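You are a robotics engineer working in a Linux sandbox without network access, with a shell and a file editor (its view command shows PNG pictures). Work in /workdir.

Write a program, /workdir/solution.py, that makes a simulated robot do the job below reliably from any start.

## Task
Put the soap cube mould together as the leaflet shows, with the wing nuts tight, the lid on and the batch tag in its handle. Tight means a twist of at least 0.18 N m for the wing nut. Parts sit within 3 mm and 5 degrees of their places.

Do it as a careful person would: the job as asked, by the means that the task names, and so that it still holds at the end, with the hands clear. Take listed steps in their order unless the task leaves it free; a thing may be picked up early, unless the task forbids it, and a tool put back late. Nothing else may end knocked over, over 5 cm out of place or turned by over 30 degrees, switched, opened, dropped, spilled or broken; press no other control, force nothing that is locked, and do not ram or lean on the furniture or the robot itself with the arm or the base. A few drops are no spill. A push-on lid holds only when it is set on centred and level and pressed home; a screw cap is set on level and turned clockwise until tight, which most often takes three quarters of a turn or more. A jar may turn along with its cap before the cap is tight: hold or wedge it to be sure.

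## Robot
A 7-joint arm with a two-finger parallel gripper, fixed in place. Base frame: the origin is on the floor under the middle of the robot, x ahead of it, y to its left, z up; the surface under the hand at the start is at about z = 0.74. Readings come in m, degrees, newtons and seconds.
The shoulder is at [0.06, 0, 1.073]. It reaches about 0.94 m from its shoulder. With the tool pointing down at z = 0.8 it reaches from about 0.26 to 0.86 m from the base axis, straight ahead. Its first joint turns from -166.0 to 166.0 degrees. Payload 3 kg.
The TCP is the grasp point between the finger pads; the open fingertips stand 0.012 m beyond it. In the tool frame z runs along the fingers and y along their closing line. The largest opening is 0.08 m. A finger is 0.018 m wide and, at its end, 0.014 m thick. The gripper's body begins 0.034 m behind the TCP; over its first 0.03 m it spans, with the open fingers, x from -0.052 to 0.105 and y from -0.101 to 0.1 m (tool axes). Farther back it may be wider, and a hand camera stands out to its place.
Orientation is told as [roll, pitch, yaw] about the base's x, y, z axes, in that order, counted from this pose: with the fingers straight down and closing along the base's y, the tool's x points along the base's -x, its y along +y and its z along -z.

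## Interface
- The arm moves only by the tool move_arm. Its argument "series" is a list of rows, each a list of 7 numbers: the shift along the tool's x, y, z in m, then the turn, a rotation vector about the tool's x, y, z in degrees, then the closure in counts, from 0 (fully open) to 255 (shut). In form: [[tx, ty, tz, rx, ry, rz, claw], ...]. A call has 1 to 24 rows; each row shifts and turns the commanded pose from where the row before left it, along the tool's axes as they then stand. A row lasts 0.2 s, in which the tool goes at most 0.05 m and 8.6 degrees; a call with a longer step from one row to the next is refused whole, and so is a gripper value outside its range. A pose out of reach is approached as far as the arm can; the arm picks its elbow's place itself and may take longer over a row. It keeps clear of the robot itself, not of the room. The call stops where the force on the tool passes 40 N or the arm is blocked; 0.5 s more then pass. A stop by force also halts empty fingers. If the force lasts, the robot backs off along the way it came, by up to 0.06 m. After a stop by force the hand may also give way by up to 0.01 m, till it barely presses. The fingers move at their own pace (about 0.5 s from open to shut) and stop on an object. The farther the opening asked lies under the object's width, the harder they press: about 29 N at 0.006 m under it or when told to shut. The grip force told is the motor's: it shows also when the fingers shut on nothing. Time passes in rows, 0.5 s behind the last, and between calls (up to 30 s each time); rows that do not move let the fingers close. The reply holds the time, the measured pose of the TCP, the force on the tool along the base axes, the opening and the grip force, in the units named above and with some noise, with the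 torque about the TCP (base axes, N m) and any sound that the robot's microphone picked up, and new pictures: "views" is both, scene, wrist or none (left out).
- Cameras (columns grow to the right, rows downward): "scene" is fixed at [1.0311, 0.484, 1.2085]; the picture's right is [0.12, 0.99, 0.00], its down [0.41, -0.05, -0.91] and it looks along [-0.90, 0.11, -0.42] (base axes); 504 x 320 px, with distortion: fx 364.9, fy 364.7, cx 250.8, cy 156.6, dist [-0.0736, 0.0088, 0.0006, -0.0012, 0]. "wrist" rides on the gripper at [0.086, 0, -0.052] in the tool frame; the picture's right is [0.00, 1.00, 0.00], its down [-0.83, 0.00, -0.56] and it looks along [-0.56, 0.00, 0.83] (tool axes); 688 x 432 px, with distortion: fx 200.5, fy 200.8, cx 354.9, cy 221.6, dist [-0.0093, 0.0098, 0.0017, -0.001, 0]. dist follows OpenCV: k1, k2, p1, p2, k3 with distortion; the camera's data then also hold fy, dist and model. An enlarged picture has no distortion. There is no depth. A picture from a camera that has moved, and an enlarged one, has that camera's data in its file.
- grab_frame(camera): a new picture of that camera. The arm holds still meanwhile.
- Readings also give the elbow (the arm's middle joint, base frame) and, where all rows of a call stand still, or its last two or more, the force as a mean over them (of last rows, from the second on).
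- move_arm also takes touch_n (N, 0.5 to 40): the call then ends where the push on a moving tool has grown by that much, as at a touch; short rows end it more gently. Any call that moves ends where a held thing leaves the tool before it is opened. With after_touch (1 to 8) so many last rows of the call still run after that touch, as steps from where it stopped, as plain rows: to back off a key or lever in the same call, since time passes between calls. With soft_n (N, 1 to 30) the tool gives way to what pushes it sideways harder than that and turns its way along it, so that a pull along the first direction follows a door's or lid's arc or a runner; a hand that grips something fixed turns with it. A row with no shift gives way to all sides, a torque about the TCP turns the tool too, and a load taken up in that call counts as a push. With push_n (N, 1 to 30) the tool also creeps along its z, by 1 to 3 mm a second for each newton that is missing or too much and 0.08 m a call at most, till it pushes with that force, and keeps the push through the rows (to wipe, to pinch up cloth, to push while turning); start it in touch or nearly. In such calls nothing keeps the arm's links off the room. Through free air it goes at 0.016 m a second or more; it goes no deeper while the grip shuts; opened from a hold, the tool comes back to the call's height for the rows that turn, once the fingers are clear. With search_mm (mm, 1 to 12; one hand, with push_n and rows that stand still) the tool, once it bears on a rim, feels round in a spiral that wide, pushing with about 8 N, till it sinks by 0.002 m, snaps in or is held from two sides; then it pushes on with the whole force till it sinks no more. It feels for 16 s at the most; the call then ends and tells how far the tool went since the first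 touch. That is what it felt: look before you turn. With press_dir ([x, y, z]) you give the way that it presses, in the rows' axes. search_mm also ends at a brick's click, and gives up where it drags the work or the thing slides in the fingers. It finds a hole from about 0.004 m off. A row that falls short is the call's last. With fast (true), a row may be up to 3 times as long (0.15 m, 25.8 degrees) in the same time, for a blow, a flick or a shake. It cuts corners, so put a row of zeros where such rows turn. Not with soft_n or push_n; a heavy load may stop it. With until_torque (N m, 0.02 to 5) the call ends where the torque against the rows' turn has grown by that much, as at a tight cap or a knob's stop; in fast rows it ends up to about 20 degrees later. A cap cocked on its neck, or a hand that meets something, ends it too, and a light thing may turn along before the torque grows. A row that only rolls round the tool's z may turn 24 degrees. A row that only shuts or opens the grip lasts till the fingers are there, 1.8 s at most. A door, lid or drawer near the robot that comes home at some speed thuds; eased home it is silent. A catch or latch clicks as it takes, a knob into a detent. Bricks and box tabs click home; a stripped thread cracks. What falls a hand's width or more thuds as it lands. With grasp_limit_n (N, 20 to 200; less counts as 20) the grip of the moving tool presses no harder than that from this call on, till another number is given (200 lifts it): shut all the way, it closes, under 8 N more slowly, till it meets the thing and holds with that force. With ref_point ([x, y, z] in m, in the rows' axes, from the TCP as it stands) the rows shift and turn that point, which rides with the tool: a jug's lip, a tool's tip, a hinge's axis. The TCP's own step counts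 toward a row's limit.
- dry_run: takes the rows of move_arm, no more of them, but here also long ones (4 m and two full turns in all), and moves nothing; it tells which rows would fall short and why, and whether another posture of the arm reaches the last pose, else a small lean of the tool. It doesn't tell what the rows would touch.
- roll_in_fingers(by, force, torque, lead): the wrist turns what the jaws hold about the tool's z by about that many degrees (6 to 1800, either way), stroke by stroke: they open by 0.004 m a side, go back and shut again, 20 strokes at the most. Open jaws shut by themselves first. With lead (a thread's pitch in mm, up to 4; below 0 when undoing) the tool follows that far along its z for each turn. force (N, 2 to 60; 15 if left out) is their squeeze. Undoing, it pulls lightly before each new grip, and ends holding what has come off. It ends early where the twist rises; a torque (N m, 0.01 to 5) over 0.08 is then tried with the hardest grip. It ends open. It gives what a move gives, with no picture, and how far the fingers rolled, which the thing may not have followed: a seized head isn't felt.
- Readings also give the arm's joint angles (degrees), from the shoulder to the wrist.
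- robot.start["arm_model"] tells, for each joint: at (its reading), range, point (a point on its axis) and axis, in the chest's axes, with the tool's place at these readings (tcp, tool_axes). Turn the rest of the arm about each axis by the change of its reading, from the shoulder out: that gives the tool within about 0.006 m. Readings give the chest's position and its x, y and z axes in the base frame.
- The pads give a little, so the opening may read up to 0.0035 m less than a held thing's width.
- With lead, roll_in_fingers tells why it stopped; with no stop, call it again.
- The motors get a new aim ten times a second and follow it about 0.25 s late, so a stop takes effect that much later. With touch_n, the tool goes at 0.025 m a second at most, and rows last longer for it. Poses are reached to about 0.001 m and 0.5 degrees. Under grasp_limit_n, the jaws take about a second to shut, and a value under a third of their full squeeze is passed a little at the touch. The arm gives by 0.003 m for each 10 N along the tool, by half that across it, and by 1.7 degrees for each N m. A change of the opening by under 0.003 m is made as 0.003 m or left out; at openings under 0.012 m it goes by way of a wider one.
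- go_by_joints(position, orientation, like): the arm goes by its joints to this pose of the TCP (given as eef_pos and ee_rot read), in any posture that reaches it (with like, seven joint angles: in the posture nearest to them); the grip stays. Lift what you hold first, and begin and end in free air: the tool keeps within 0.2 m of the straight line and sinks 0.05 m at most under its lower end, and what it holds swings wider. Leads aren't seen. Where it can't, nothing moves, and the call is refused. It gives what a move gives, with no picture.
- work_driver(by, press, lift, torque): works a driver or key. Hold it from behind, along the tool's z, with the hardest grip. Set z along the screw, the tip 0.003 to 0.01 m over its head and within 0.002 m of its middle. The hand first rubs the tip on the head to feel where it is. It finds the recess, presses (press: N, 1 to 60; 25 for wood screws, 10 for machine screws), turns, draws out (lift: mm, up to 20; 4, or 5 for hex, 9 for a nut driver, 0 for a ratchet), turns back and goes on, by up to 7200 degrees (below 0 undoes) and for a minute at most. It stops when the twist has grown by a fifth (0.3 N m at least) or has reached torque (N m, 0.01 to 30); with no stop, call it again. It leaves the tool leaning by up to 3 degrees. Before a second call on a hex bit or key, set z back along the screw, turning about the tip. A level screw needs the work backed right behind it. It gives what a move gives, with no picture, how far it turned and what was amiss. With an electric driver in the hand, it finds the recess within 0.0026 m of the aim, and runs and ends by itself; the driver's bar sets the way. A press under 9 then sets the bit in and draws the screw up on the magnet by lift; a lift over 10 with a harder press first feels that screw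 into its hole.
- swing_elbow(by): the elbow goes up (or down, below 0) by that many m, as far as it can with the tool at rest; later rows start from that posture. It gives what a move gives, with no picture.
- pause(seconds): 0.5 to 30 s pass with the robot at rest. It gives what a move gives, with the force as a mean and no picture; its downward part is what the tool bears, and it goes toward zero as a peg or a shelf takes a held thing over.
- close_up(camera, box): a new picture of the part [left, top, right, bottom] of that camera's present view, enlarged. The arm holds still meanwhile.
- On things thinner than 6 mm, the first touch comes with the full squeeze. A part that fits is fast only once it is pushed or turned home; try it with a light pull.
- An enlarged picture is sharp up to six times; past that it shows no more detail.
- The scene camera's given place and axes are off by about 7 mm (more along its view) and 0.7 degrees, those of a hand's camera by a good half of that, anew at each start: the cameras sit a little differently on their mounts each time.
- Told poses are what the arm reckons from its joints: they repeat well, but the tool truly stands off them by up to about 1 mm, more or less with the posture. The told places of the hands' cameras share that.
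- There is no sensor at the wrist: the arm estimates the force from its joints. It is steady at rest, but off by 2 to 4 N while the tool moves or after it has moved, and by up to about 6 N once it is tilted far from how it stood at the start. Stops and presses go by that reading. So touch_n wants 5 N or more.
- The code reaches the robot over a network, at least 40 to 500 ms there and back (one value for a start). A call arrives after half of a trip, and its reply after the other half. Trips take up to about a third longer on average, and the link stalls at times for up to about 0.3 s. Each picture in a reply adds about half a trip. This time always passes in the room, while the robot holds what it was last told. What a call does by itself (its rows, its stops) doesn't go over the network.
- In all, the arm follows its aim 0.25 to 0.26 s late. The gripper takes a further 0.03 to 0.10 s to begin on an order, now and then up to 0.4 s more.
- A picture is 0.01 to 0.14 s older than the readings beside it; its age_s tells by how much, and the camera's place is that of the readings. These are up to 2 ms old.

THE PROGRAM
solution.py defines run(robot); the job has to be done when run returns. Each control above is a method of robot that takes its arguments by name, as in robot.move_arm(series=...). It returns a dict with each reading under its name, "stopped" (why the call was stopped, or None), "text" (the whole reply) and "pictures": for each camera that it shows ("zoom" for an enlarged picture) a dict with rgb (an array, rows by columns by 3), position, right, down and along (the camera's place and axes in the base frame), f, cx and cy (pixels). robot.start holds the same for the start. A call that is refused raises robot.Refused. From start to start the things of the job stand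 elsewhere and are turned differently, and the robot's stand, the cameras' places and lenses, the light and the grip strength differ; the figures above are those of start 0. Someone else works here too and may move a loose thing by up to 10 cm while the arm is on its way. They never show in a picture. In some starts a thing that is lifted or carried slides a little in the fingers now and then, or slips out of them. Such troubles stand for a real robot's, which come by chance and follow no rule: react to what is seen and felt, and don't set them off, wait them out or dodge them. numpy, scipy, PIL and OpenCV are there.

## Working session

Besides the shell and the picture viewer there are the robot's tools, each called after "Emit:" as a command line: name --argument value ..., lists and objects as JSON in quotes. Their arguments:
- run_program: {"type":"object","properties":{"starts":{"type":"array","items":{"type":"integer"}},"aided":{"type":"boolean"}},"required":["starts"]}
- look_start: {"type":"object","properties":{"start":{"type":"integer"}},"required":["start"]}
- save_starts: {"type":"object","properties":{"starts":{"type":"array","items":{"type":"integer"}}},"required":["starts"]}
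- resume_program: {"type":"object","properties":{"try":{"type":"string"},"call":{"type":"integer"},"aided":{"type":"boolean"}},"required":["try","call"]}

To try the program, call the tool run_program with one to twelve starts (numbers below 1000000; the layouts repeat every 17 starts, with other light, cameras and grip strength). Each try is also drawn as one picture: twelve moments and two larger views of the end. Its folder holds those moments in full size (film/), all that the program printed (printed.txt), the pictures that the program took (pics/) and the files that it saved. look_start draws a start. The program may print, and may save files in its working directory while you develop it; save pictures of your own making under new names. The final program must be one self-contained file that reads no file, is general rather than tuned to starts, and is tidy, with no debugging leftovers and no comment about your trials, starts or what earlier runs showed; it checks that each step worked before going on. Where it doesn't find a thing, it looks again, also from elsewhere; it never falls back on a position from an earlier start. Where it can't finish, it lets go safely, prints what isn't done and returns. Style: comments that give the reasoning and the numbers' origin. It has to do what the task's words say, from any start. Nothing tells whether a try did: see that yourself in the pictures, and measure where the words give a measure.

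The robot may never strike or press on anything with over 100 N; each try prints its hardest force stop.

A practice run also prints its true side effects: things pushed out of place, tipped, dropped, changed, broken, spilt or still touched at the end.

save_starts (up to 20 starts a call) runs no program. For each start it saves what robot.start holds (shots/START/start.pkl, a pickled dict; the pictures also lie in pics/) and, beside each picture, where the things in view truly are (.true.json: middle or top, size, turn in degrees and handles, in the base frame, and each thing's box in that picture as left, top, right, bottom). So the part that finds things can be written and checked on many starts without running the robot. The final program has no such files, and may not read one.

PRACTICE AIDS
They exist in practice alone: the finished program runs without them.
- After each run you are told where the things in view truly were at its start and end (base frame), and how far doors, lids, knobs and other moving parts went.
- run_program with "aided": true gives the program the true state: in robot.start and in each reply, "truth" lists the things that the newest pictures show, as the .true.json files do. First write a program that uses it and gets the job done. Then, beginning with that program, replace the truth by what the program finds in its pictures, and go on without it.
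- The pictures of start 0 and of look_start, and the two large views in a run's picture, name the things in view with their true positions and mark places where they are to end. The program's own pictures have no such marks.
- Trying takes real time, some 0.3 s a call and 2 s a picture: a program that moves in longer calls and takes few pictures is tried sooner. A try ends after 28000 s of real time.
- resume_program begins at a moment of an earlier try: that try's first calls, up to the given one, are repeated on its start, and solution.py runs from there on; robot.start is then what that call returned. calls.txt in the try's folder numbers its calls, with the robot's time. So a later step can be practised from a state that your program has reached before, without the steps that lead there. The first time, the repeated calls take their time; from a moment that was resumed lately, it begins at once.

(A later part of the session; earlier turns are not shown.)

View /workdir/m1.png

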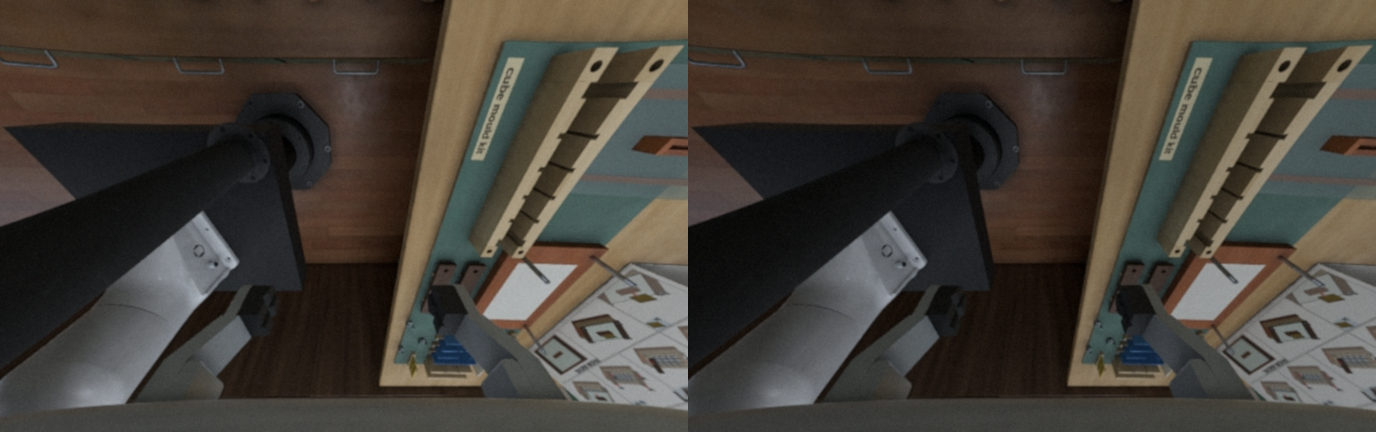

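```bash
cd /workdir && wc -l src/*.py && cat src/a_head.py src/b_shapes.py
```

```text
   98 src/a_head.py
  264 src/b_shapes.py
  275 src/c_vision.py
  231 src/d_arm.py
  193 src/e_find.py
   94 src/f_plan.py
  209 src/g_bench.py
  118 src/h_build.py
  263 src/i_nuts.py
   53 src/z_run.py
 1798 total
"""Puts the soap cube mould together in the order of its leaflet.

The fits between the parts are about half a millimetre, finer than the cameras' told places and the
arm's told pose. So every part is described by its edges (sizes measured on the kit), the hand camera
is calibrated on the mould's base, and before each insertion the held part and its seat are measured
in the same picture, where those errors cancel.

Lengths are in m and angles in degrees, except in the parts' drawings, which are in mm.
A pose is a 4 x 4 matrix in the robot's base frame.
"""
import contextlib
import functools
import itertools

import cv2
import numpy as np
from scipy import ndimage
from scipy.optimize import least_squares
from scipy.spatial import ConvexHull
from scipy.spatial.transform import Rotation

MM = 0.001
TABLE = 0.74  # the height of the table, as the task gives it


# ---------------------------------------------------------------------------------------- poses

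def pose(position=(0, 0, 0), rotation=None):
    matrix = np.eye(4)
    matrix[:3, 3] = position
    if rotation is not None:
        matrix[:3, :3] = rotation
    return matrix


def shift(x=0.0, y=0.0, z=0.0):
    return pose((x, y, z))


def turn(axis, degrees):
    return pose(rotation=Rotation.from_euler(axis, degrees, degrees=True).as_matrix())


def inv(matrix):
    return np.linalg.inv(matrix)


def from_step(step):
    """The pose of a step: three shifts and a rotation vector in degrees."""
    return pose(step[:3], Rotation.from_rotvec(step[3:], degrees=True).as_matrix())


def to_step(matrix):
    return np.r_[matrix[:3, 3], Rotation.from_matrix(matrix[:3, :3]).as_rotvec(degrees=True)]


def apply(matrix, points):
    return np.asarray(points) @ matrix[:3, :3].T + matrix[:3, 3]


def unit(vectors):
    return vectors / (np.linalg.norm(vectors, axis=-1, keepdims=True) + 1e-12)


def wrap(degrees, period=360):
    return (degrees + period / 2) % period - period / 2


def heading(vector):
    return np.degrees(np.arctan2(vector[1], vector[0]))


def yaw_of(matrix):
    return heading(matrix[:3, 0])


def tilt_of(matrix):
    return np.degrees(np.arccos(np.clip(matrix[2, 2], -1, 1)))


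def standing(position, yaw):
    return pose(position) @ turn('z', yaw)


def upright(matrix):
    return standing(matrix[:3, 3], yaw_of(matrix))


def raised(matrix, height):
    return shift(z=height) @ matrix


def distance(a, b):
    return np.linalg.norm(a[:3, 3] - b[:3, 3])


DOWN = turn('y', 180)  # the tool's axes at roll = pitch = yaw = 0


# ------------------------------------------------------------------------------ the parts' drawings

class Shape:
    """A thing as a camera sees it: pieces of edge, round rods, and convex solids that hide edges.

    It is drawn in mm, with the origin in the middle of its foot, x along it and z up.
    """
    FACES = 12  # every solid is padded to this many faces, so that all are tested in one array

    def __init__(self, name, size, piece=7.0):
        self.name, self.size, self.piece = name, np.array(size) * MM, piece
        self.points, self.reaches = np.zeros((0, 3)), np.zeros((0, 3))
        self.solids, self.rods = np.zeros((0, self.FACES, 4)), []

    def line(self, a, b):
        a, b = np.array(a, float), np.array(b, float)
        count = max(1, round(np.linalg.norm(b - a) / self.piece))
        along = (np.arange(count)[:, None] + 0.5) / count
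        self._add(a + along * (b - a), np.tile(0.3 * (b - a) / count, (count, 1)))

    def loop(self, corners):
        for a, b in zip(corners, [*corners[1:], corners[0]]):
            self.line(a, b)

    def rectangle(self, half_x, half_y, z, y=0.0):
        self.loop([(i * half_x, y + j * half_y, z) for i, j in ((1, 1), (-1, 1), (-1, -1), (1, -1))])

    def ring(self, centre, radius, count=12):
        angle = (np.arange(count) + 0.5) * 2 * np.pi / count
        spoke = radius * np.c_[np.cos(angle), np.sin(angle), 0 * angle]
        self._add(centre + spoke, 0.12 * np.cross((0, 0, 1), spoke))

    def solid(self, corners):
        # 0.15 mm undersize, so that a solid doesn't hide its own visible edges.
        faces = np.unique(ConvexHull(np.array(corners, float)).equations.round(5), axis=0)
        faces[:, 3] = (faces[:, 3] + 0.15) * MM
        self.solids = np.concatenate([self.solids, [np.resize(faces, (self.FACES, 4))]])

    def block(self, xs, ys, zs):
        self.solid(list(itertools.product(xs, ys, zs)))

    def prism(self, xs, ys, zs):
        """A block with all its edges."""
        self.block(xs, ys, zs)
        for a, b in itertools.combinations(itertools.product(xs, ys, zs), 2):
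            if np.count_nonzero(np.subtract(a, b)) == 1:
                self.line(a, b)

    def box(self, half_x, half_y, low, high):
        self.prism((-half_x, half_x), (-half_y, half_y), (low, high))

    def rod(self, x, y, heights, radii):
        """An upright cylinder or cone: where its outline lies depends on the camera."""
        angles = np.arange(10) * np.pi / 5
        self.solid([(x + r * np.cos(a), y + r * np.sin(a), z) for z, r in zip(heights, radii) for a in angles])
        count = max(2, round((heights[1] - heights[0]) / self.piece))
        for part in (np.arange(count) + 0.5) / count:
            z, radius = (np.interp(part, (0, 1), ends) for ends in (heights, radii))
            self.rods.append(np.array([x, y, z, radius, 0.3 * (heights[1] - heights[0]) / count]) * MM)

    def _add(self, points, reaches):
        self.points = np.r_[self.points, points * MM]
        self.reaches = np.r_[self.reaches, reaches * MM]

    def edges(self, eye):
        """The middles and half lengths of all pieces of edge, for a camera at `eye` (shape's frame)."""
        if not self.rods:
            return self.points, self.reaches
        rods = np.array(self.rods)
        side = unit(np.cross((0, 0, 1), eye - rods[:, :3])) * rods[:, 3:4]
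        up = rods[:, 4:] * (0, 0, 1)
        return np.r_[self.points, rods[:, :3] + side, rods[:, :3] - side], np.r_[self.reaches, up, up]

    def corners(self):
        x, y, z = self.size
        return np.array(list(itertools.product((-x / 2, x / 2), (-y / 2, y / 2), (0, z))))


CROSS_X = (-61.1, -20.4, 20.4, 61.1)  # where the short dividers stand: five cells along the mould
CROSS_Y = (-20.5, 20.5)               # where the long dividers stand: three cells across it
STUD_X, STUD_Y, STUD_TOP = 124.7, 70.0, 68.5
END_GROOVE_X = 106.2                  # the middle of the grooves that take the short walls
WALL_HEIGHT, BAR_HEIGHT, BASE_HEIGHT, LINER = 50.0, 10.0, 20.0, 0.7
DIVIDER_HEIGHT, RIB_HEIGHT, LID_HEIGHT, SLOT_DEPTH = 44.0, 6.0, 36.0, 13.8
HUB_HEIGHT, THROAT = 10.1, 4.0


def slot(x):
    """A divider's slot: 4 mm wide, with a 6.6 mm mouth. (mouth, side, side, mouth) along x."""
    return x - 3.3, x - 2, x + 2, x + 3.3


def teeth(half, cuts):
    """What is left between the cuts, each as (mouth, side, side, mouth) along x."""
    return np.r_[-half, -half, np.ravel(cuts), half, half].reshape(-1, 4)[:, [1, 0, 3, 2]]


def draw_wall(name, length, thickness, cuts, depth):
    """A wall with upright grooves in its -y face; they widen in their top 4 mm."""
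    shape = Shape(name, (length, thickness, WALL_HEIGHT))
    half, back, top, throat = length / 2, thickness / 2, WALL_HEIGHT, WALL_HEIGHT - THROAT
    floor = depth - back
    shape.block((-half, half), (floor, back), (0, top))
    outline = [(half, back, top), (-half, back, top)]
    for mouth_0, side_0, side_1, mouth_1 in teeth(half, cuts):
        profile = ((side_0, 0), (side_0, throat), (mouth_0, top), (mouth_1, top), (side_1, throat), (side_1, 0))
        shape.solid([(x, y, z) for x, z in profile for y in (-back, floor + 1)])
        outline += [(mouth_0, floor, top), (mouth_0, -back, top), (mouth_1, -back, top), (mouth_1, floor, top)]
        shape.line((side_0, -back, 0), (side_1, -back, 0))
        for side, mouth in ((side_0, mouth_0), (side_1, mouth_1)):
            shape.line((side, -back, 0), (side, -back, throat))
            shape.line((side, -back, throat), (mouth, -back, top))
            if side != mouth:
                shape.line((side, -back, throat), (side, floor, throat))
    shape.loop(outline)
    shape.line((-half, back, 0), (half, back, 0))
    for x in (-half, half):
        shape.line((x, back, 0), (x, back, top))
        shape.line((x, back, 0), (x, -back, 0))
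    return shape


def draw_long_wall():
    wide = (98.3, 99.6, 112.75, 112.75)  # only its inner side has a lead-in
    shape = draw_wall('long wall', 276, 20, [[-x for x in wide[::-1]], *map(slot, CROSS_X), wide], 6.0)
    for x in (-STUD_X, STUD_X):
        shape.ring((x, 0, WALL_HEIGHT), 4.6)
    return shape


def draw_divider(name, length, crossings, slots_up):
    """A 3 mm plate, 44 mm high, slotted to half its height."""
    shape = Shape(name, (length, 3, 44))
    half = length / 2
    spine, rim = (0, 44) if slots_up else (44, 0)
    throat = rim + (-3 if slots_up else 3)
    shape.block((-half, half), (-1.5, 1.5), (spine, 22))
    outline = [(half, spine), (-half, spine)]
    for mouth_0, side_0, side_1, mouth_1 in teeth(half, [slot(x) for x in crossings]):
        shape.block((mouth_0, mouth_1), (-1.5, 1.5), (spine, rim))
        outline += [(side_0, 22), (side_0, throat), (mouth_0, rim), (mouth_1, rim), (side_1, throat), (side_1, 22)]
    for y in (-1.5, 1.5):
        shape.loop([(x, y, z) for x, z in outline])
    for x, z in outline:
        if z == 44:
            shape.line((x, -1.5, z), (x, 1.5, z))
    return shape


def draw_plain(name, size, piece=7.0):
    shape = Shape(name, size, piece)
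    shape.box(size[0] / 2, size[1] / 2, 0, size[2])
    return shape


def draw_bar():
    shape = draw_plain('clamp bar', (172, 35.8, BAR_HEIGHT))
    for x in (-STUD_Y, STUD_Y):
        shape.ring((x, 0, BAR_HEIGHT), 4.8)
    return shape


def draw_base():
    """Unlike the others it has its origin in its top face, on which the mould is built."""
    shape = Shape('base', (290, 180, STUD_TOP))
    shape.box(144.8, 89.8, -16.5, 0)
    shape.rectangle(100.15, 60.15, LINER)
    for x, y in itertools.product((-STUD_X, STUD_X), (-STUD_Y, STUD_Y)):
        shape.rod(x, y, (0, STUD_TOP - 1), (4, 4))
        shape.ring((x, y, STUD_TOP), 3, 8)
    return shape


def draw_lid():
    """The pane is clear: it hides nothing, and the ribs under it show."""
    shape = Shape('lid', (209, 160, LID_HEIGHT))
    for z in (RIB_HEIGHT, RIB_HEIGHT + 4):
        shape.rectangle(104.5, 79.9, z)
    for y in (-53.4, 53.4):
        shape.rectangle(98.2, 4.9, RIB_HEIGHT, y)
    shape.box(46, 9.5, RIB_HEIGHT + 4, LID_HEIGHT)
    shape.rectangle(38, 2.65, LID_HEIGHT)
    return shape


def draw_nut():
    shape = Shape('wing nut', (33, 17, 19), piece=3.0)
    shape.rod(0, 0, (0, HUB_HEIGHT), (8.3, 7.5))
    for z, radius in ((0, 8.3), (HUB_HEIGHT, 7.5)):
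        shape.ring((0, 0, z), radius, 16)
        shape.ring((0, 0, z), 4.25)
    wing = ((6.7, HUB_HEIGHT), (10.6, 19.0), (14.4, 19.0), (16.5, 14.4), (13.8, 6.2), (8.0, 3.2))
    for side in (-1, 1):
        shape.solid([(side * x, y, z) for x, z in wing for y in (-1.7, 1.7)])
        for (x0, z0), (x1, z1) in zip(wing, wing[1:]):
            shape.line((side * x1, -1.7, z1), (side * x1, 1.7, z1))
            for y in (-1.7, 1.7):
                shape.line((side * x0, y, z0), (side * x1, y, z1))
    return shape


def draw_wrist():
    """All the room that the wrist may take, in the tool's frame: it is 120 mm thick and stands 88 mm off to any side."""
    shape = Shape('wrist', (0, 0, 0))
    shape.rod(0, 0, (-210, -147), (160, 112))
    shape.ring((0, 0, -147), 112, 24)
    return shape


WRIST = draw_wrist()
BASE = draw_base()
LONG_WALL = draw_long_wall()
SHORT_WALL = draw_wall('short wall', 129.7, 11.7, [slot(y) for y in CROSS_Y], 4.5)
LONG_DIVIDER = draw_divider('long divider', 207, CROSS_X, slots_up=True)
SHORT_DIVIDER = draw_divider('short divider', 130, CROSS_Y, slots_up=False)
BAR = draw_bar()
LID = draw_lid()
TAG = draw_plain('batch tag', (74, 2.2, 50), piece=5.0)
NUT = draw_nut()
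RACK = Shape('rack', (0, 0, 0))  # only there to hide a plate's foot, with room for the plate to be off
RACK.block((-130, 130), (-30, 30), (-5, 12.5))


@functools.lru_cache
def draw_hand(opening):
    """The fingers, the body and the camera on its stalk, in the tool's frame; the opening is in mm."""
    shape = Shape('hand', (0, 0, 0))
    inner = opening / 2
    for side in (-1, 1):
        shape.prism((-9.3, 9.3), (side * inner, side * (inner + 14.5)), (-7, 12.3))
        shape.solid([(x, side * (inner + y), z)
                     for x in (-11, 11) for y, z in ((8, -6), (15, -6), (27, -27), (27, -34), (10, -34))])
    shape.prism((-21, 21), (-101, 101), (-42, -34))
    shape.prism((-32, 32), (-101, 101), (-110, -42))
    shape.prism((-52, -32), (-25, 25), (-110, -45))
    shape.prism((32, 105), (-45, 45), (-90, -38))
    return shape


class Part:
    """A shape at a place. Of a part in the mould, `seat` is the place where it belongs."""

    def __init__(self, shape, place, seat=None):
        self.shape, self.place, self.seat = shape, place, seat

    def corners(self):
        return apply(self.place, self.shape.corners())

    def stands_over(self, point, margin):
        return np.all(np.abs(apply(inv(self.place), point)[:2]) < self.shape.size[:2] / 2 + margin)

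    def solids(self):
        """The solids as faces (a, b, c, d); inside is where all of a solid's faces give less than zero."""
        return self.shape.solids @ inv(self.place)

    def gap_to(self, others):
        """About the least distance to the other parts."""
        def least(part, solids):
            points = apply(part.place, part.shape.points)
            depths = (points @ solids[..., :3].reshape(-1, 3).T).reshape(len(points), -1, Shape.FACES) + solids[..., 3]
            return depths.max(axis=2).min()

        return min((min(least(self, other.solids()), least(other, self.solids())) for other in others), default=1.0)
```

```bash
cd /workdir && cat src/c_vision.py src/d_arm.py
```

```text
# --------------------------------------------------------------------------- pictures and edge fits

def told_camera(picture):
    axes = np.array([picture['right'], picture['down'], picture['along']]).T
    return pose(picture['position'], Rotation.from_matrix(axes).as_matrix())


class View:
    """A picture with its camera's pose, the tool's pose at the time, and the hand's bulk in it."""

    def __init__(self, picture, camera, tool=None, opening=0.0):
        self.rgb = np.asarray(picture['rgb'], np.float32)
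        self.focal = np.array([picture['f'], picture.get('fy', picture['f'])])
        self.centre = np.array([picture['cx'], picture['cy']])
        self.dist = picture.get('dist')
        self.extent = np.array(self.rgb.shape[1::-1])
        self.camera, self.tool = camera, tool
        self.hand = np.zeros((0, Shape.FACES, 4))
        if tool is not None:
            # 1 mm oversize, so that no edge of the hand is taken for a part's.
            solids = Part(draw_hand(round(opening / MM)), tool).solids() - (0, 0, 0, MM)
            self.hand = solids[(solids @ camera[:, 3]).max(axis=1) > 0]

    @property
    def eye(self):
        return self.camera[:3, 3]

    def project(self, points):
        local = (np.asarray(points) - self.eye) @ self.camera[:3, :3]
        # What lies behind the camera is thrown far out of the picture.
        xy = np.where(local[..., 2:] > 0.005, local[..., :2] / np.maximum(local[..., 2:], 0.005), 9.0)
        if self.dist is not None:
            k1, k2, p1, p2 = self.dist[:4]
            x, y = xy[..., 0], xy[..., 1]
            r = np.minimum(x * x + y * y, 2.0 * np.sum((self.extent / 2 / self.focal) ** 2))
            gain = 1 + k1 * r + k2 * r * r
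            xy = np.stack([x * gain + 2 * p1 * x * y + p2 * (r + 2 * x * x),
                           y * gain + 2 * p2 * x * y + p1 * (r + 2 * y * y)], -1)
        return xy * self.focal + self.centre

    def inside(self, pixels, margin=2):
        return np.all((pixels > margin) & (pixels < self.extent - 1 - margin), axis=-1)

    def sample(self, pixels):
        """Colours at a two-dimensional array of pixels."""
        return cv2.remap(self.rgb, pixels.astype(np.float32), None, cv2.INTER_LINEAR, borderMode=cv2.BORDER_REPLICATE)

    def shows(self, pixels):
        """Which pixels lie in the picture and not on the hand, which is looked for at every fourth one."""
        grid = np.stack(np.meshgrid(*(np.arange(0, size + 4, 4) for size in self.extent)), axis=-1)
        rays = np.dstack([(grid - self.centre) / self.focal, np.ones(grid.shape[:2])])
        on_hand = self.hidden(apply(self.camera, rays.reshape(-1, 3)), self.hand).reshape(grid.shape[:2])
        column, row = np.moveaxis(np.rint(np.clip(pixels, 0, self.extent) / 4).astype(int), -1, 0)
        return self.inside(pixels) & ~ndimage.binary_dilation(on_hand)[row, column]

    def hidden(self, points, solids):
        """Which points have one of the solids between them and the camera."""
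        if not len(solids):
            return np.zeros(len(points), bool)
        start = (solids[..., :3] @ self.eye + solids[..., 3]).astype(np.float32)
        rate = ((points - self.eye) @ solids[..., :3].reshape(-1, 3).T).astype(np.float32).reshape(-1, *start.shape)
        crossing = -start / np.where(np.abs(rate) < 1e-9, np.float32(1e-9), rate)
        enter = np.where(rate <= -1e-9, crossing, 0).max(axis=2)
        leave = np.where(rate > -1e-9, crossing, 1).min(axis=2)
        return (np.maximum(enter, 0) < np.minimum(leave, 1)).any(axis=1)


class Edges:
    """The visible edge pieces of some parts in one view, and the colour steps found across each."""
    STEP = 0.5      # px between the samples of a profile
    FAINT = 0.012   # colour change per px, as a part of the brightness, that is just told from grain

    def __init__(self, view, parts, others, reach):
        self.view = view
        points, reaches, owners, crosswise = [], [], [], []
        for index, part in enumerate(parts):
            middles, halves = part.shape.edges(apply(inv(part.place), view.eye))
            points.append(apply(part.place, middles))
            reaches.append(halves @ part.place[:3, :3].T)
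            owners.append(np.full(len(middles), index))
            crosswise.append(np.abs(unit(halves)[:, 0]) < 0.7)
        points, reaches, owners, crosswise = (np.concatenate(each) for each in (points, reaches, owners, crosswise))
        pixels = view.project(points)
        along = view.project(points + reaches) - pixels
        keep = view.inside(pixels, 4) & (np.linalg.norm(along, axis=1) > 0.25)
        solids = np.concatenate([view.hand, *(part.solids() for part in [*parts, *others])])
        keep[keep] = ~view.hidden(points[keep], solids)
        self.points, self.pixels, self.owners, along = points[keep], pixels[keep], owners[keep], along[keep]
        self.normals, self.crosswise = unit(along[:, ::-1] * (1, -1)), crosswise[keep]
        self.pixel_size = np.linalg.norm(self.points - view.eye, axis=1) / view.focal[0]
        if keep.any():
            self._find_steps(along, min(60, 3 + reach / self.pixel_size.min()))

    def _find_steps(self, along, span):
        count = int(span / self.STEP) + 4
        self.offsets = np.arange(-count, count + 1) * self.STEP
        across = self.pixels[:, None] + self.offsets[:, None] * self.normals[:, None]
        profile = np.mean([self.view.sample(across + part * along[:, None]) for part in np.linspace(-1, 1, 5)], axis=0)
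        slope = np.linalg.norm(ndimage.gaussian_filter1d(profile, 1.4, axis=1, order=1), axis=2) / self.STEP
        contrast = slope / (np.linalg.norm(profile, axis=2) + 40)
        before, after = np.roll(slope, 1, axis=1), np.roll(slope, -1, axis=1)
        peak = (slope > before) & (slope >= after) & (contrast > 0.5 * self.FAINT) & self.view.inside(across)
        peak[:, [0, -1]] = False
        # A parabola through three samples places each step to about a twentieth of a pixel.
        self.steps = self.offsets + 0.5 * self.STEP * (before - after) / np.minimum(before - 2 * slope + after, -1e-6)
        self.strength = np.where(peak, contrast ** 2 / (contrast ** 2 + (2 * self.FAINT) ** 2), 0)

    def jacobian(self, pivot):
        """How many px each piece moves across itself for a step (m, degrees) made in the pivot's frame."""
        local = apply(inv(pivot), self.points)
        moves = [np.tile(axis, (len(local), 1)) for axis in np.eye(3)]
        moves += [np.cross(axis, local) * np.pi / 180 for axis in np.eye(3)]
        tiny = 1e-5
        return np.stack([np.sum((self.view.project(self.points + tiny * move @ pivot[:3, :3].T) - self.pixels)
                                * self.normals, axis=1) / tiny for move in moves], axis=1)

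    def votes(self, steps, jacobian, blur):
        """For each step, the sum of the strengths found where it would move the pieces."""
        moving = np.any(jacobian, axis=1)
        width = np.maximum(0.7, blur / self.pixel_size[moving, None]) / self.STEP
        strength, table = self.strength[moving], self.strength[moving]
        for k in range(1, min(int(2.5 * width.max(initial=0)) + 1, len(self.offsets))):
            weight = np.exp(-0.5 * (k / width) ** 2)
            table[:, k:] = np.maximum(table[:, k:], weight * strength[:, :-k])
            table[:, :-k] = np.maximum(table[:, :-k], weight * strength[:, k:])
        moved = steps @ jacobian[moving].T.astype(np.float32)
        index = np.clip(np.rint((moved - self.offsets[0]) / self.STEP).astype(np.int32), 0, len(self.offsets) - 1)
        return table[np.arange(len(table)), index].sum(axis=-1)

    def match(self, moved, width):
        """The best step near each expected move: its distance from there (px) and its weight."""
        gaps = self.steps - moved[:, None]
        weights = self.strength * np.exp(-0.5 * np.minimum(gaps / np.reshape(width, (-1, 1)), 20) ** 2)
        rows, best = np.arange(len(moved)), weights.argmax(axis=1)
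        return np.where(weights[rows, best] > 0, gaps[rows, best], 0), weights[rows, best]


class Freedom:
    """A way in which some parts may be off together, in all views or in just one.

    `spread` is how far (m, degrees, along and about the pivot's axes) they may be expected to be off;
    a zero holds that direction. `search` is how far to try every pose first, which keeps a row of like
    edges from catching the fit.
    """

    def __init__(self, parts, spread, search=None, pivot=None, view=None):
        self.parts, self.view, self.search = parts, view, search
        self.pivot = parts[0].place if pivot is None else pivot
        self.spread = np.maximum(spread, 1e-7)
        self.step = np.zeros(6)

    @property
    def motion(self):
        return self.pivot @ from_step(self.step) @ inv(self.pivot)

    def moves(self, part, view):
        return part in self.parts and self.view in (None, view)


class Fit:
    """Moves parts by their freedoms until their edges lie on the colour steps in the views.

    The freedoms are searched in their order; `others` only hide edges.
    """

    def __init__(self, views, freedoms, others=()):
        self.views, self.freedoms, self.others = views, freedoms, others
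        self.parts = list(dict.fromkeys(part for freedom in freedoms for part in freedom.parts))
        self.owners, self.weights, self.crosswise = np.zeros(0, int), np.zeros(0), np.zeros(0, bool)
        for freedom in freedoms:
            if freedom.search is not None:
                self._search(freedom)
        for slack in (0.8 * MM, 0.25 * MM):
            self._settle(slack)

    def place_of(self, part, view=None):
        place = part.place
        for freedom in reversed(self.freedoms):
            if freedom.moves(part, view):
                place = freedom.motion @ place
        return place

    def found(self, parts):
        """How many visible edge pieces of these parts were found, and how many there are."""
        mine = np.isin(self.owners, [self.parts.index(part) for part in parts])
        return self.weights[mine].sum(), mine.sum()

    def support_of(self, parts):
        """The share of their visible edges that was found, 0 to 1; a handful of edges proves nothing."""
        found, count = self.found(parts)
        return found / max(count, 20)

    @property
    def place(self):
        return self.place_of(self.parts[0])

    @property
    def support(self):
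        return self.support_of(self.parts)

    @property
    def cross_support(self):
        """The support of the edges across a part. Its long edges fit as well when it is shifted along them."""
        return self.weights[self.crosswise].sum() / max(self.crosswise.sum(), 4)

    def _edges(self, reach, freedoms):
        """For each view: the edges, and how they move with these freedoms."""
        for view in self.views:
            edges = Edges(view, [Part(part.shape, self.place_of(part, view)) for part in self.parts], self.others, reach)
            if len(edges.points):
                moved = (np.array([freedom.moves(part, view) for part in self.parts]) for freedom in freedoms)
                yield edges, np.hstack([edges.jacobian(freedom.motion @ freedom.pivot) * mask[edges.owners, None]
                                        for freedom, mask in zip(freedoms, moved)])

    def _search(self, freedom):
        arm = max(np.linalg.norm(part.shape.size[:2]) / 2 for part in freedom.parts) * np.pi / 180
        lengths = np.array(freedom.search) * (1, 1, 1, arm, arm, arm)
        # A grid of some 4000 poses, evenly spaced in what they move the edges by.
        pitch = max(0.3 * MM, (np.prod(2 * lengths[lengths > 0]) / 4000) ** (1 / np.count_nonzero(lengths)))
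        axes = [np.linspace(-far, far, 2 * int(np.ceil(length / pitch)) + 1) for far, length in zip(freedom.search, lengths)]
        grid = np.stack(np.meshgrid(*axes), -1).reshape(-1, 6).astype(np.float32)
        votes = -0.5 * np.sum((grid / freedom.spread) ** 2, axis=1)
        for edges, jacobian in self._edges(np.linalg.norm(lengths), [freedom]):
            votes += edges.votes(grid, jacobian, 0.6 * pitch)
        freedom.step = grid[np.argmax(votes)].astype(float)

    def _settle(self, slack):
        found = list(self._edges(3 * slack, self.freedoms))
        if not found:
            return
        steps = np.concatenate([freedom.step for freedom in self.freedoms])
        prior = np.diag(np.concatenate([freedom.spread for freedom in self.freedoms]) ** -2.0)
        change = np.zeros_like(steps)
        for narrowing in (1.5, 1.0, 1.0, 0.8, 0.7, 0.7):
            normal, pull = prior.copy(), -prior @ (steps + change)
            for edges, jacobian in found:
                gaps, weights = edges.match(jacobian @ change, narrowing * np.hypot(0.8, slack / edges.pixel_size))
                # A step is placed to 0.4 px and drawn to 0.1 mm; neighbours share their errors, hence the 4.
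                weights = weights / (4 * (0.4 ** 2 + (0.1 * MM / edges.pixel_size) ** 2))
                normal += (jacobian.T * weights) @ jacobian
                pull += (jacobian.T * weights) @ gaps
            change += np.linalg.solve(normal, pull)
        for freedom, step, doubt in zip(self.freedoms, change.reshape(-1, 6), np.diag(np.linalg.inv(normal)).reshape(-1, 6)):
            freedom.step, freedom.doubt = to_step(from_step(freedom.step) @ from_step(step)), np.sqrt(doubt)
        self.owners = np.concatenate([edges.owners for edges, _ in found])
        self.crosswise = np.concatenate([edges.crosswise for edges, _ in found])
        self.weights = np.concatenate([edges.match(jacobian @ change, np.hypot(1.0, 0.4 * MM / edges.pixel_size))[1]
                                       for edges, jacobian in found])


def fit_part(part, views, spread, search=None, others=()):
    return Fit(views, [Freedom([part], spread, search)], others)


def calibrate(views, base, mount):
    """The hand camera's true pose on the tool and the base's pose, from views of the base."""
    sightings = []
    for view in views:
        fit = fit_part(Part(BASE, base), [view], (0.01, 0.01, 0.01, 1, 1, 2), (0.01, 0.01, 0.008, 0, 0, 1.5))
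        fit = fit_part(Part(BASE, fit.place), [view], (0.005, 0.005, 0.005, 1, 1, 1), (0.002, 0.002, 0, 0.6, 0.6, 0))
        if fit.support > 0.5:
            sightings.append((view.tool, inv(view.camera) @ fit.place))
    if len(sightings) < 4:
        raise Trouble('the base was not seen well enough')

    def misfits(steps):
        # The arm stands about 0.5 mm and 0.1 degree off its told pose; the camera 4 mm and 0.4 degree off its own.
        place, camera = base @ from_step(steps[:6]), mount @ from_step(steps[6:])
        offsets = [to_step(inv(tool) @ place @ inv(seen) @ inv(camera)) for tool, seen in sightings]
        return np.r_[np.ravel(offsets / np.repeat((0.5 * MM, 0.1), 3)), steps[6:] / np.repeat((4 * MM, 0.4), 3)]

    result = least_squares(misfits, np.zeros(12), x_scale=np.tile(np.repeat((MM, 0.1), 3), 2), loss='soft_l1')
    dbg('  mount', mmdeg(result.x[6:]), 'base', (base @ from_step(result.x[:6]))[:3, 3] * 1e3, 'tilt', tilt_of(base @ from_step(result.x[:6])), 'rms', np.std(result.fun), np.abs(result.fun).max())
    return base @ from_step(result.x[:6]), mount @ from_step(result.x[6:])


# ---------------------------------------------------------------------------------------- the arm

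class Trouble(Exception):
    """A step that didn't work."""


def tool_pose(position, yaw):
    """The tool pointing straight down; its hand camera then looks along `yaw`."""
    return standing(position, yaw) @ DOWN


def tool_yaw(tool):
    return yaw_of(tool @ DOWN)


class Arm:
    """Motion in the base frame, and the cameras' pictures as views."""
    ROW_SHIFT, ROW_TURN = 0.045, 8.0  # a little under what a row may do
    WIDEST = 0.08
    # From the arm's model: shoulder to wrist at full stretch, wrist to the last axis, and along that to the TCP.
    STRETCH, WRIST_OFFSET, HAND_LENGTH = 0.7194, 0.088, 0.207
    EASY_SPARE = 0.15  # the spare reach about midway between the robot's body and full stretch
    # A held wall hangs 50 mm under the TCP and a move by joints may sink 50 mm; the studs are 97 mm high.
    TRAVEL_HEIGHT = TABLE + 0.21

    def __init__(self, robot):
        self.robot, self.claw, self.load = robot, 0, None
        self.barred = []  # poses to which the arm found no way
        self._read(robot.start)
        self.aim = self.tool  # the commanded pose, from which the rows count
        self.model = {name: np.array(entry) for name, entry in robot.start['arm_model'].items()
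                      if name in ('at', 'range', 'point', 'axis', 'tcp', 'tool_axes')}
        self.chest = pose(robot.start['chest position'], np.array(robot.start['chest axes']).T)
        self.shoulder = apply(self.chest, self.model['point'][0])
        self.wrist_range = self.model['range'][6]
        self.lenses = robot.start['pictures']
        self.told_mount = inv(self.tool) @ told_camera(self.lenses['wrist'])
        # The hand camera in the tool's frame and the scene camera in the base frame; both are calibrated later.
        self.mount, self.room_camera = self.told_mount, told_camera(self.lenses['scene'])

    def _read(self, reply):
        self.tool = pose(reply['eef_pos'], Rotation.from_euler('xyz', reply['ee_rot'], degrees=True).as_matrix()) @ DOWN
        self.force, self.torque = np.array(reply['wrist_force']), np.array(reply['wrist_torque'])
        self.opening, self.joints = reply['gripper_width'], np.array(reply['joint angles'])
        self.reply = reply
        stopped = reply['stopped'] or ('a row fell short' if 'out of reach' in reply['text'] else None)
        if stopped:
            dbg('   stopped:', stopped[:70], self.force, self.torque, self.opening * 1e3)
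            self.aim = self.tool
        return stopped

    def call(self, control, **arguments):
        try:
            return getattr(self.robot, control)(**arguments)
        except self.robot.Refused as refusal:
            raise Trouble(f'{control} was refused: {refusal}') from None

    # What the arm can reach

    def spare_reach(self, tool):
        """How far the arm is from its full stretch; below zero the pose is out of reach."""
        to_last_joint = tool[:3, 3] - self.HAND_LENGTH * tool[:3, 2] - self.shoulder
        along = to_last_joint @ tool[:3, 2]
        across = np.sqrt(to_last_joint @ to_last_joint - along ** 2)
        return self.STRETCH - np.hypot(along, across - self.WRIST_OFFSET)

    def bearing(self, point):
        return heading(point - self.shoulder)

    def wrist_angle(self, tool):
        """The last joint's angle with the elbow straight up, within the turn that centres on its range."""
        middle = np.mean(self.wrist_range)
        return middle + wrap(self.bearing(tool[:3, 3]) - tool_yaw(tool) - middle)

    def wrist_room(self, tool):
        """Degrees that the last joint has left to its nearer stop."""
        angle = self.wrist_angle(tool)
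        return min(angle - self.wrist_range[0], self.wrist_range[1] - angle)

    def tool_at(self, joints):
        model, chain = self.model, self.chest
        turns = Rotation.from_rotvec(unit(model['axis']) * (joints - model['at'])[:, None], degrees=True).as_matrix()
        for point, rotation in zip(model['point'], turns):
            chain = chain @ pose(point - rotation @ point, rotation)
        return chain @ pose(model['tcp'], model['tool_axes'].T)

    def posture(self, tool):
        """Joint angles with the elbow up that suit a pose; None if there are none.

        A tool that leans far can need the forearm turned over, and all joints then keep 15 degrees off their stops.
        """
        usual = np.array([self.bearing(tool[:3, 3]), 25, 0, 105, 0, 50, self.wrist_angle(tool)])
        if tilt_of(tool @ DOWN) < 28:
            return usual if self.wrist_room(tool) > 6 else None
        low, high = (self.model['range'] + (15, -15)).T
        low[2], high[2] = -50, 50  # the third joint lays the elbow over

        def misfits(joints):
            return np.r_[to_step(inv(tool) @ self.tool_at(joints)) / np.repeat((MM, 0.2), 3), joints[2] / 100]

        for twist in (0, 130, -130):
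            start = usual + (0, 0, 0, 0, twist, 0, -twist)
            start[6] = low[6] + (start[6] - low[6]) % 360
            result = least_squares(misfits, np.clip(start, low + 1, high - 1), bounds=(low, high), max_nfev=30)
            if np.abs(result.fun[:6]).max() < 1:
                return result.x
        return None

    def reaches(self, tool):
        """The arm stops 0.6 mm short of full stretch, and a closer look can move a part by 2 mm."""
        barred = any(np.linalg.norm((tool - other)[:2, 3]) < 0.06 and abs(wrap(tool_yaw(tool) - tool_yaw(other))) < 60
                     for other in self.barred)
        return not barred and self.spare_reach(tool) > 2.5 * MM and self.posture(tool) is not None

    def within_reach(self, tool):
        """The pose, drawn in towards the shoulder as far as that is needed."""
        inward = turn('z', self.bearing(tool[:3, 3]))[:3, 0] * -MM
        while self.spare_reach(tool) < 2 * MM:
            tool = shift(*inward) @ tool
        return tool

    def overhead(self, tool):
        return self.within_reach(raised(tool, max(0.0, self.TRAVEL_HEIGHT - tool[2, 3])))

    # Motion

    def fly(self, target, like):
        """A move through free air, by the joints.

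        The mast on the robot's stand can be in the way of the usual posture; then any will do. Where none
        does, later plans keep off that pose.
        """
        orientation = Rotation.from_matrix((target @ DOWN)[:3, :3]).as_euler('xyz', degrees=True)
        for posture in ({'like': [float(angle) for angle in like]}, {}):
            with contextlib.suppress(Trouble):
                reply = self.call('go_by_joints', position=target[:3, 3].tolist(), orientation=orientation.tolist(), **posture)
                self.aim = target
                return self._read(reply)
        self.barred.append(target)
        raise Trouble('the arm found no way to a pose')

    def rows(self, steps, **options):
        """Runs steps that count in the tool's own frame. Returns why the arm stopped, if it did."""
        for first in range(0, len(steps), 24):
            batch = steps[first:first + 24]
            reply = self.call('move_arm', series=[[*map(float, step), self.claw] for step in batch], **options)
            for step in batch:
                self.aim = self.aim @ from_step(step)
            stopped = self._read(reply)
            if stopped:
                return stopped
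        return None

    def follow(self, path, rest=0, **options):
        """One row for each pose. Rows of rest at the end let the arm settle from 0.7 mm to 0.3 mm."""
        steps = [to_step(inv(a) @ b) for a, b in zip([self.aim, *path], path)]
        return self.rows(steps + [np.zeros(6)] * rest, **options)

    def move(self, *targets, speed=0.15, **options):
        """Straight moves from one target to the next."""
        path = [self.aim]
        for target in targets:
            start, whole = path[-1], to_step(inv(path[-1]) @ target)
            count = int(max(1, np.ceil(np.linalg.norm(whole[:3]) / min(self.ROW_SHIFT, 0.2 * speed)),
                            np.ceil(np.linalg.norm(whole[3:]) / self.ROW_TURN)))
            path += [start @ from_step(whole * (k + 1) / count) for k in range(count)]
        return self.follow(path[1:], **options)

    def roll(self, degrees, pace=23.5, rest=0, **options):
        """Turns about the tool's own axis, clockwise from above, by `pace` degrees a row at the most."""
        count = int(np.ceil(abs(degrees) / pace))
        return self.rows([np.r_[np.zeros(5), degrees / count]] * count + [np.zeros(6)] * rest, **options)

    def rise(self):
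        if self.aim[2, 3] < self.TRAVEL_HEIGHT - 0.005:
            return self.move(self.overhead(self.aim))
        return None

    def travel(self, target, then=None):
        """Up, across and down to a pose in free air, in a posture that suits the pose that is to follow."""
        like = self.posture(target if then is None else then)
        if like is None:
            raise Trouble('the wrist has no room for a pose')
        stopped = self.rise() or self.fly(self.overhead(target), like) or self.move(target, rest=1)
        if stopped:
            raise Trouble(f'the arm was stopped on its way: {stopped}')

    def jaws(self, opening, **options):
        self.claw = int(np.clip(round(255 * (1 - opening / self.WIDEST)), 0, 255))
        self.rows([np.zeros(6)], **options)

    def grip(self, opening):
        """Shuts the jaws, and keeps in mind where the load came from and how wide they were."""
        self.jaws(0)
        self.load = self.aim, opening

    def release(self):
        _, opening = self.load
        self.load = None
        self.jaws(opening)

    def holds(self, width):
        """The pads give, so the opening may read 3.5 mm under the width."""
        return max(width - 3.5 * MM, 0.5 * MM) < self.opening < width + 2 * MM

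    # Pictures

    def _picture(self, name, camera, points):
        """A picture, enlarged as far as it still shows these points (six times at the most)."""
        whole = View(self.lenses[name], camera)
        pixels = np.clip(whole.project(points), 0, whole.extent)
        low, high = pixels.min(axis=0), pixels.max(axis=0)
        half = whole.extent / 2 * np.clip(np.max((high - low + 12) / whole.extent), 1 / 6, 1)
        middle = np.clip((low + high) / 2, half, whole.extent - half)
        return self.call('close_up', camera=name, box=np.r_[middle - half, middle + half].tolist())['pictures']['zoom']

    def look(self, points):
        picture = self._picture('wrist', self.tool @ self.mount, points)
        tool = told_camera(picture) @ inv(self.told_mount)
        return View(picture, tool @ self.mount, tool, self.opening)

    def look_from_room(self, points):
        return View(self._picture('scene', self.room_camera, points), self.room_camera, self.tool, self.opening)

    def viewpoint(self, point, yaw, away, lean=0.0, slant=20.0):
        """The tool's pose from which the hand camera sees a point `slant` degrees ahead of straight down."""
        tool = turn('z', yaw) @ turn('y', lean) @ DOWN
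        sight = (turn('z', yaw) @ turn('y', -slant))[:3, :3] @ (0, 0, -away)
        return self.within_reach(shift(*(point - sight - tool[:3, :3] @ self.mount[:3, 3])) @ tool)
```

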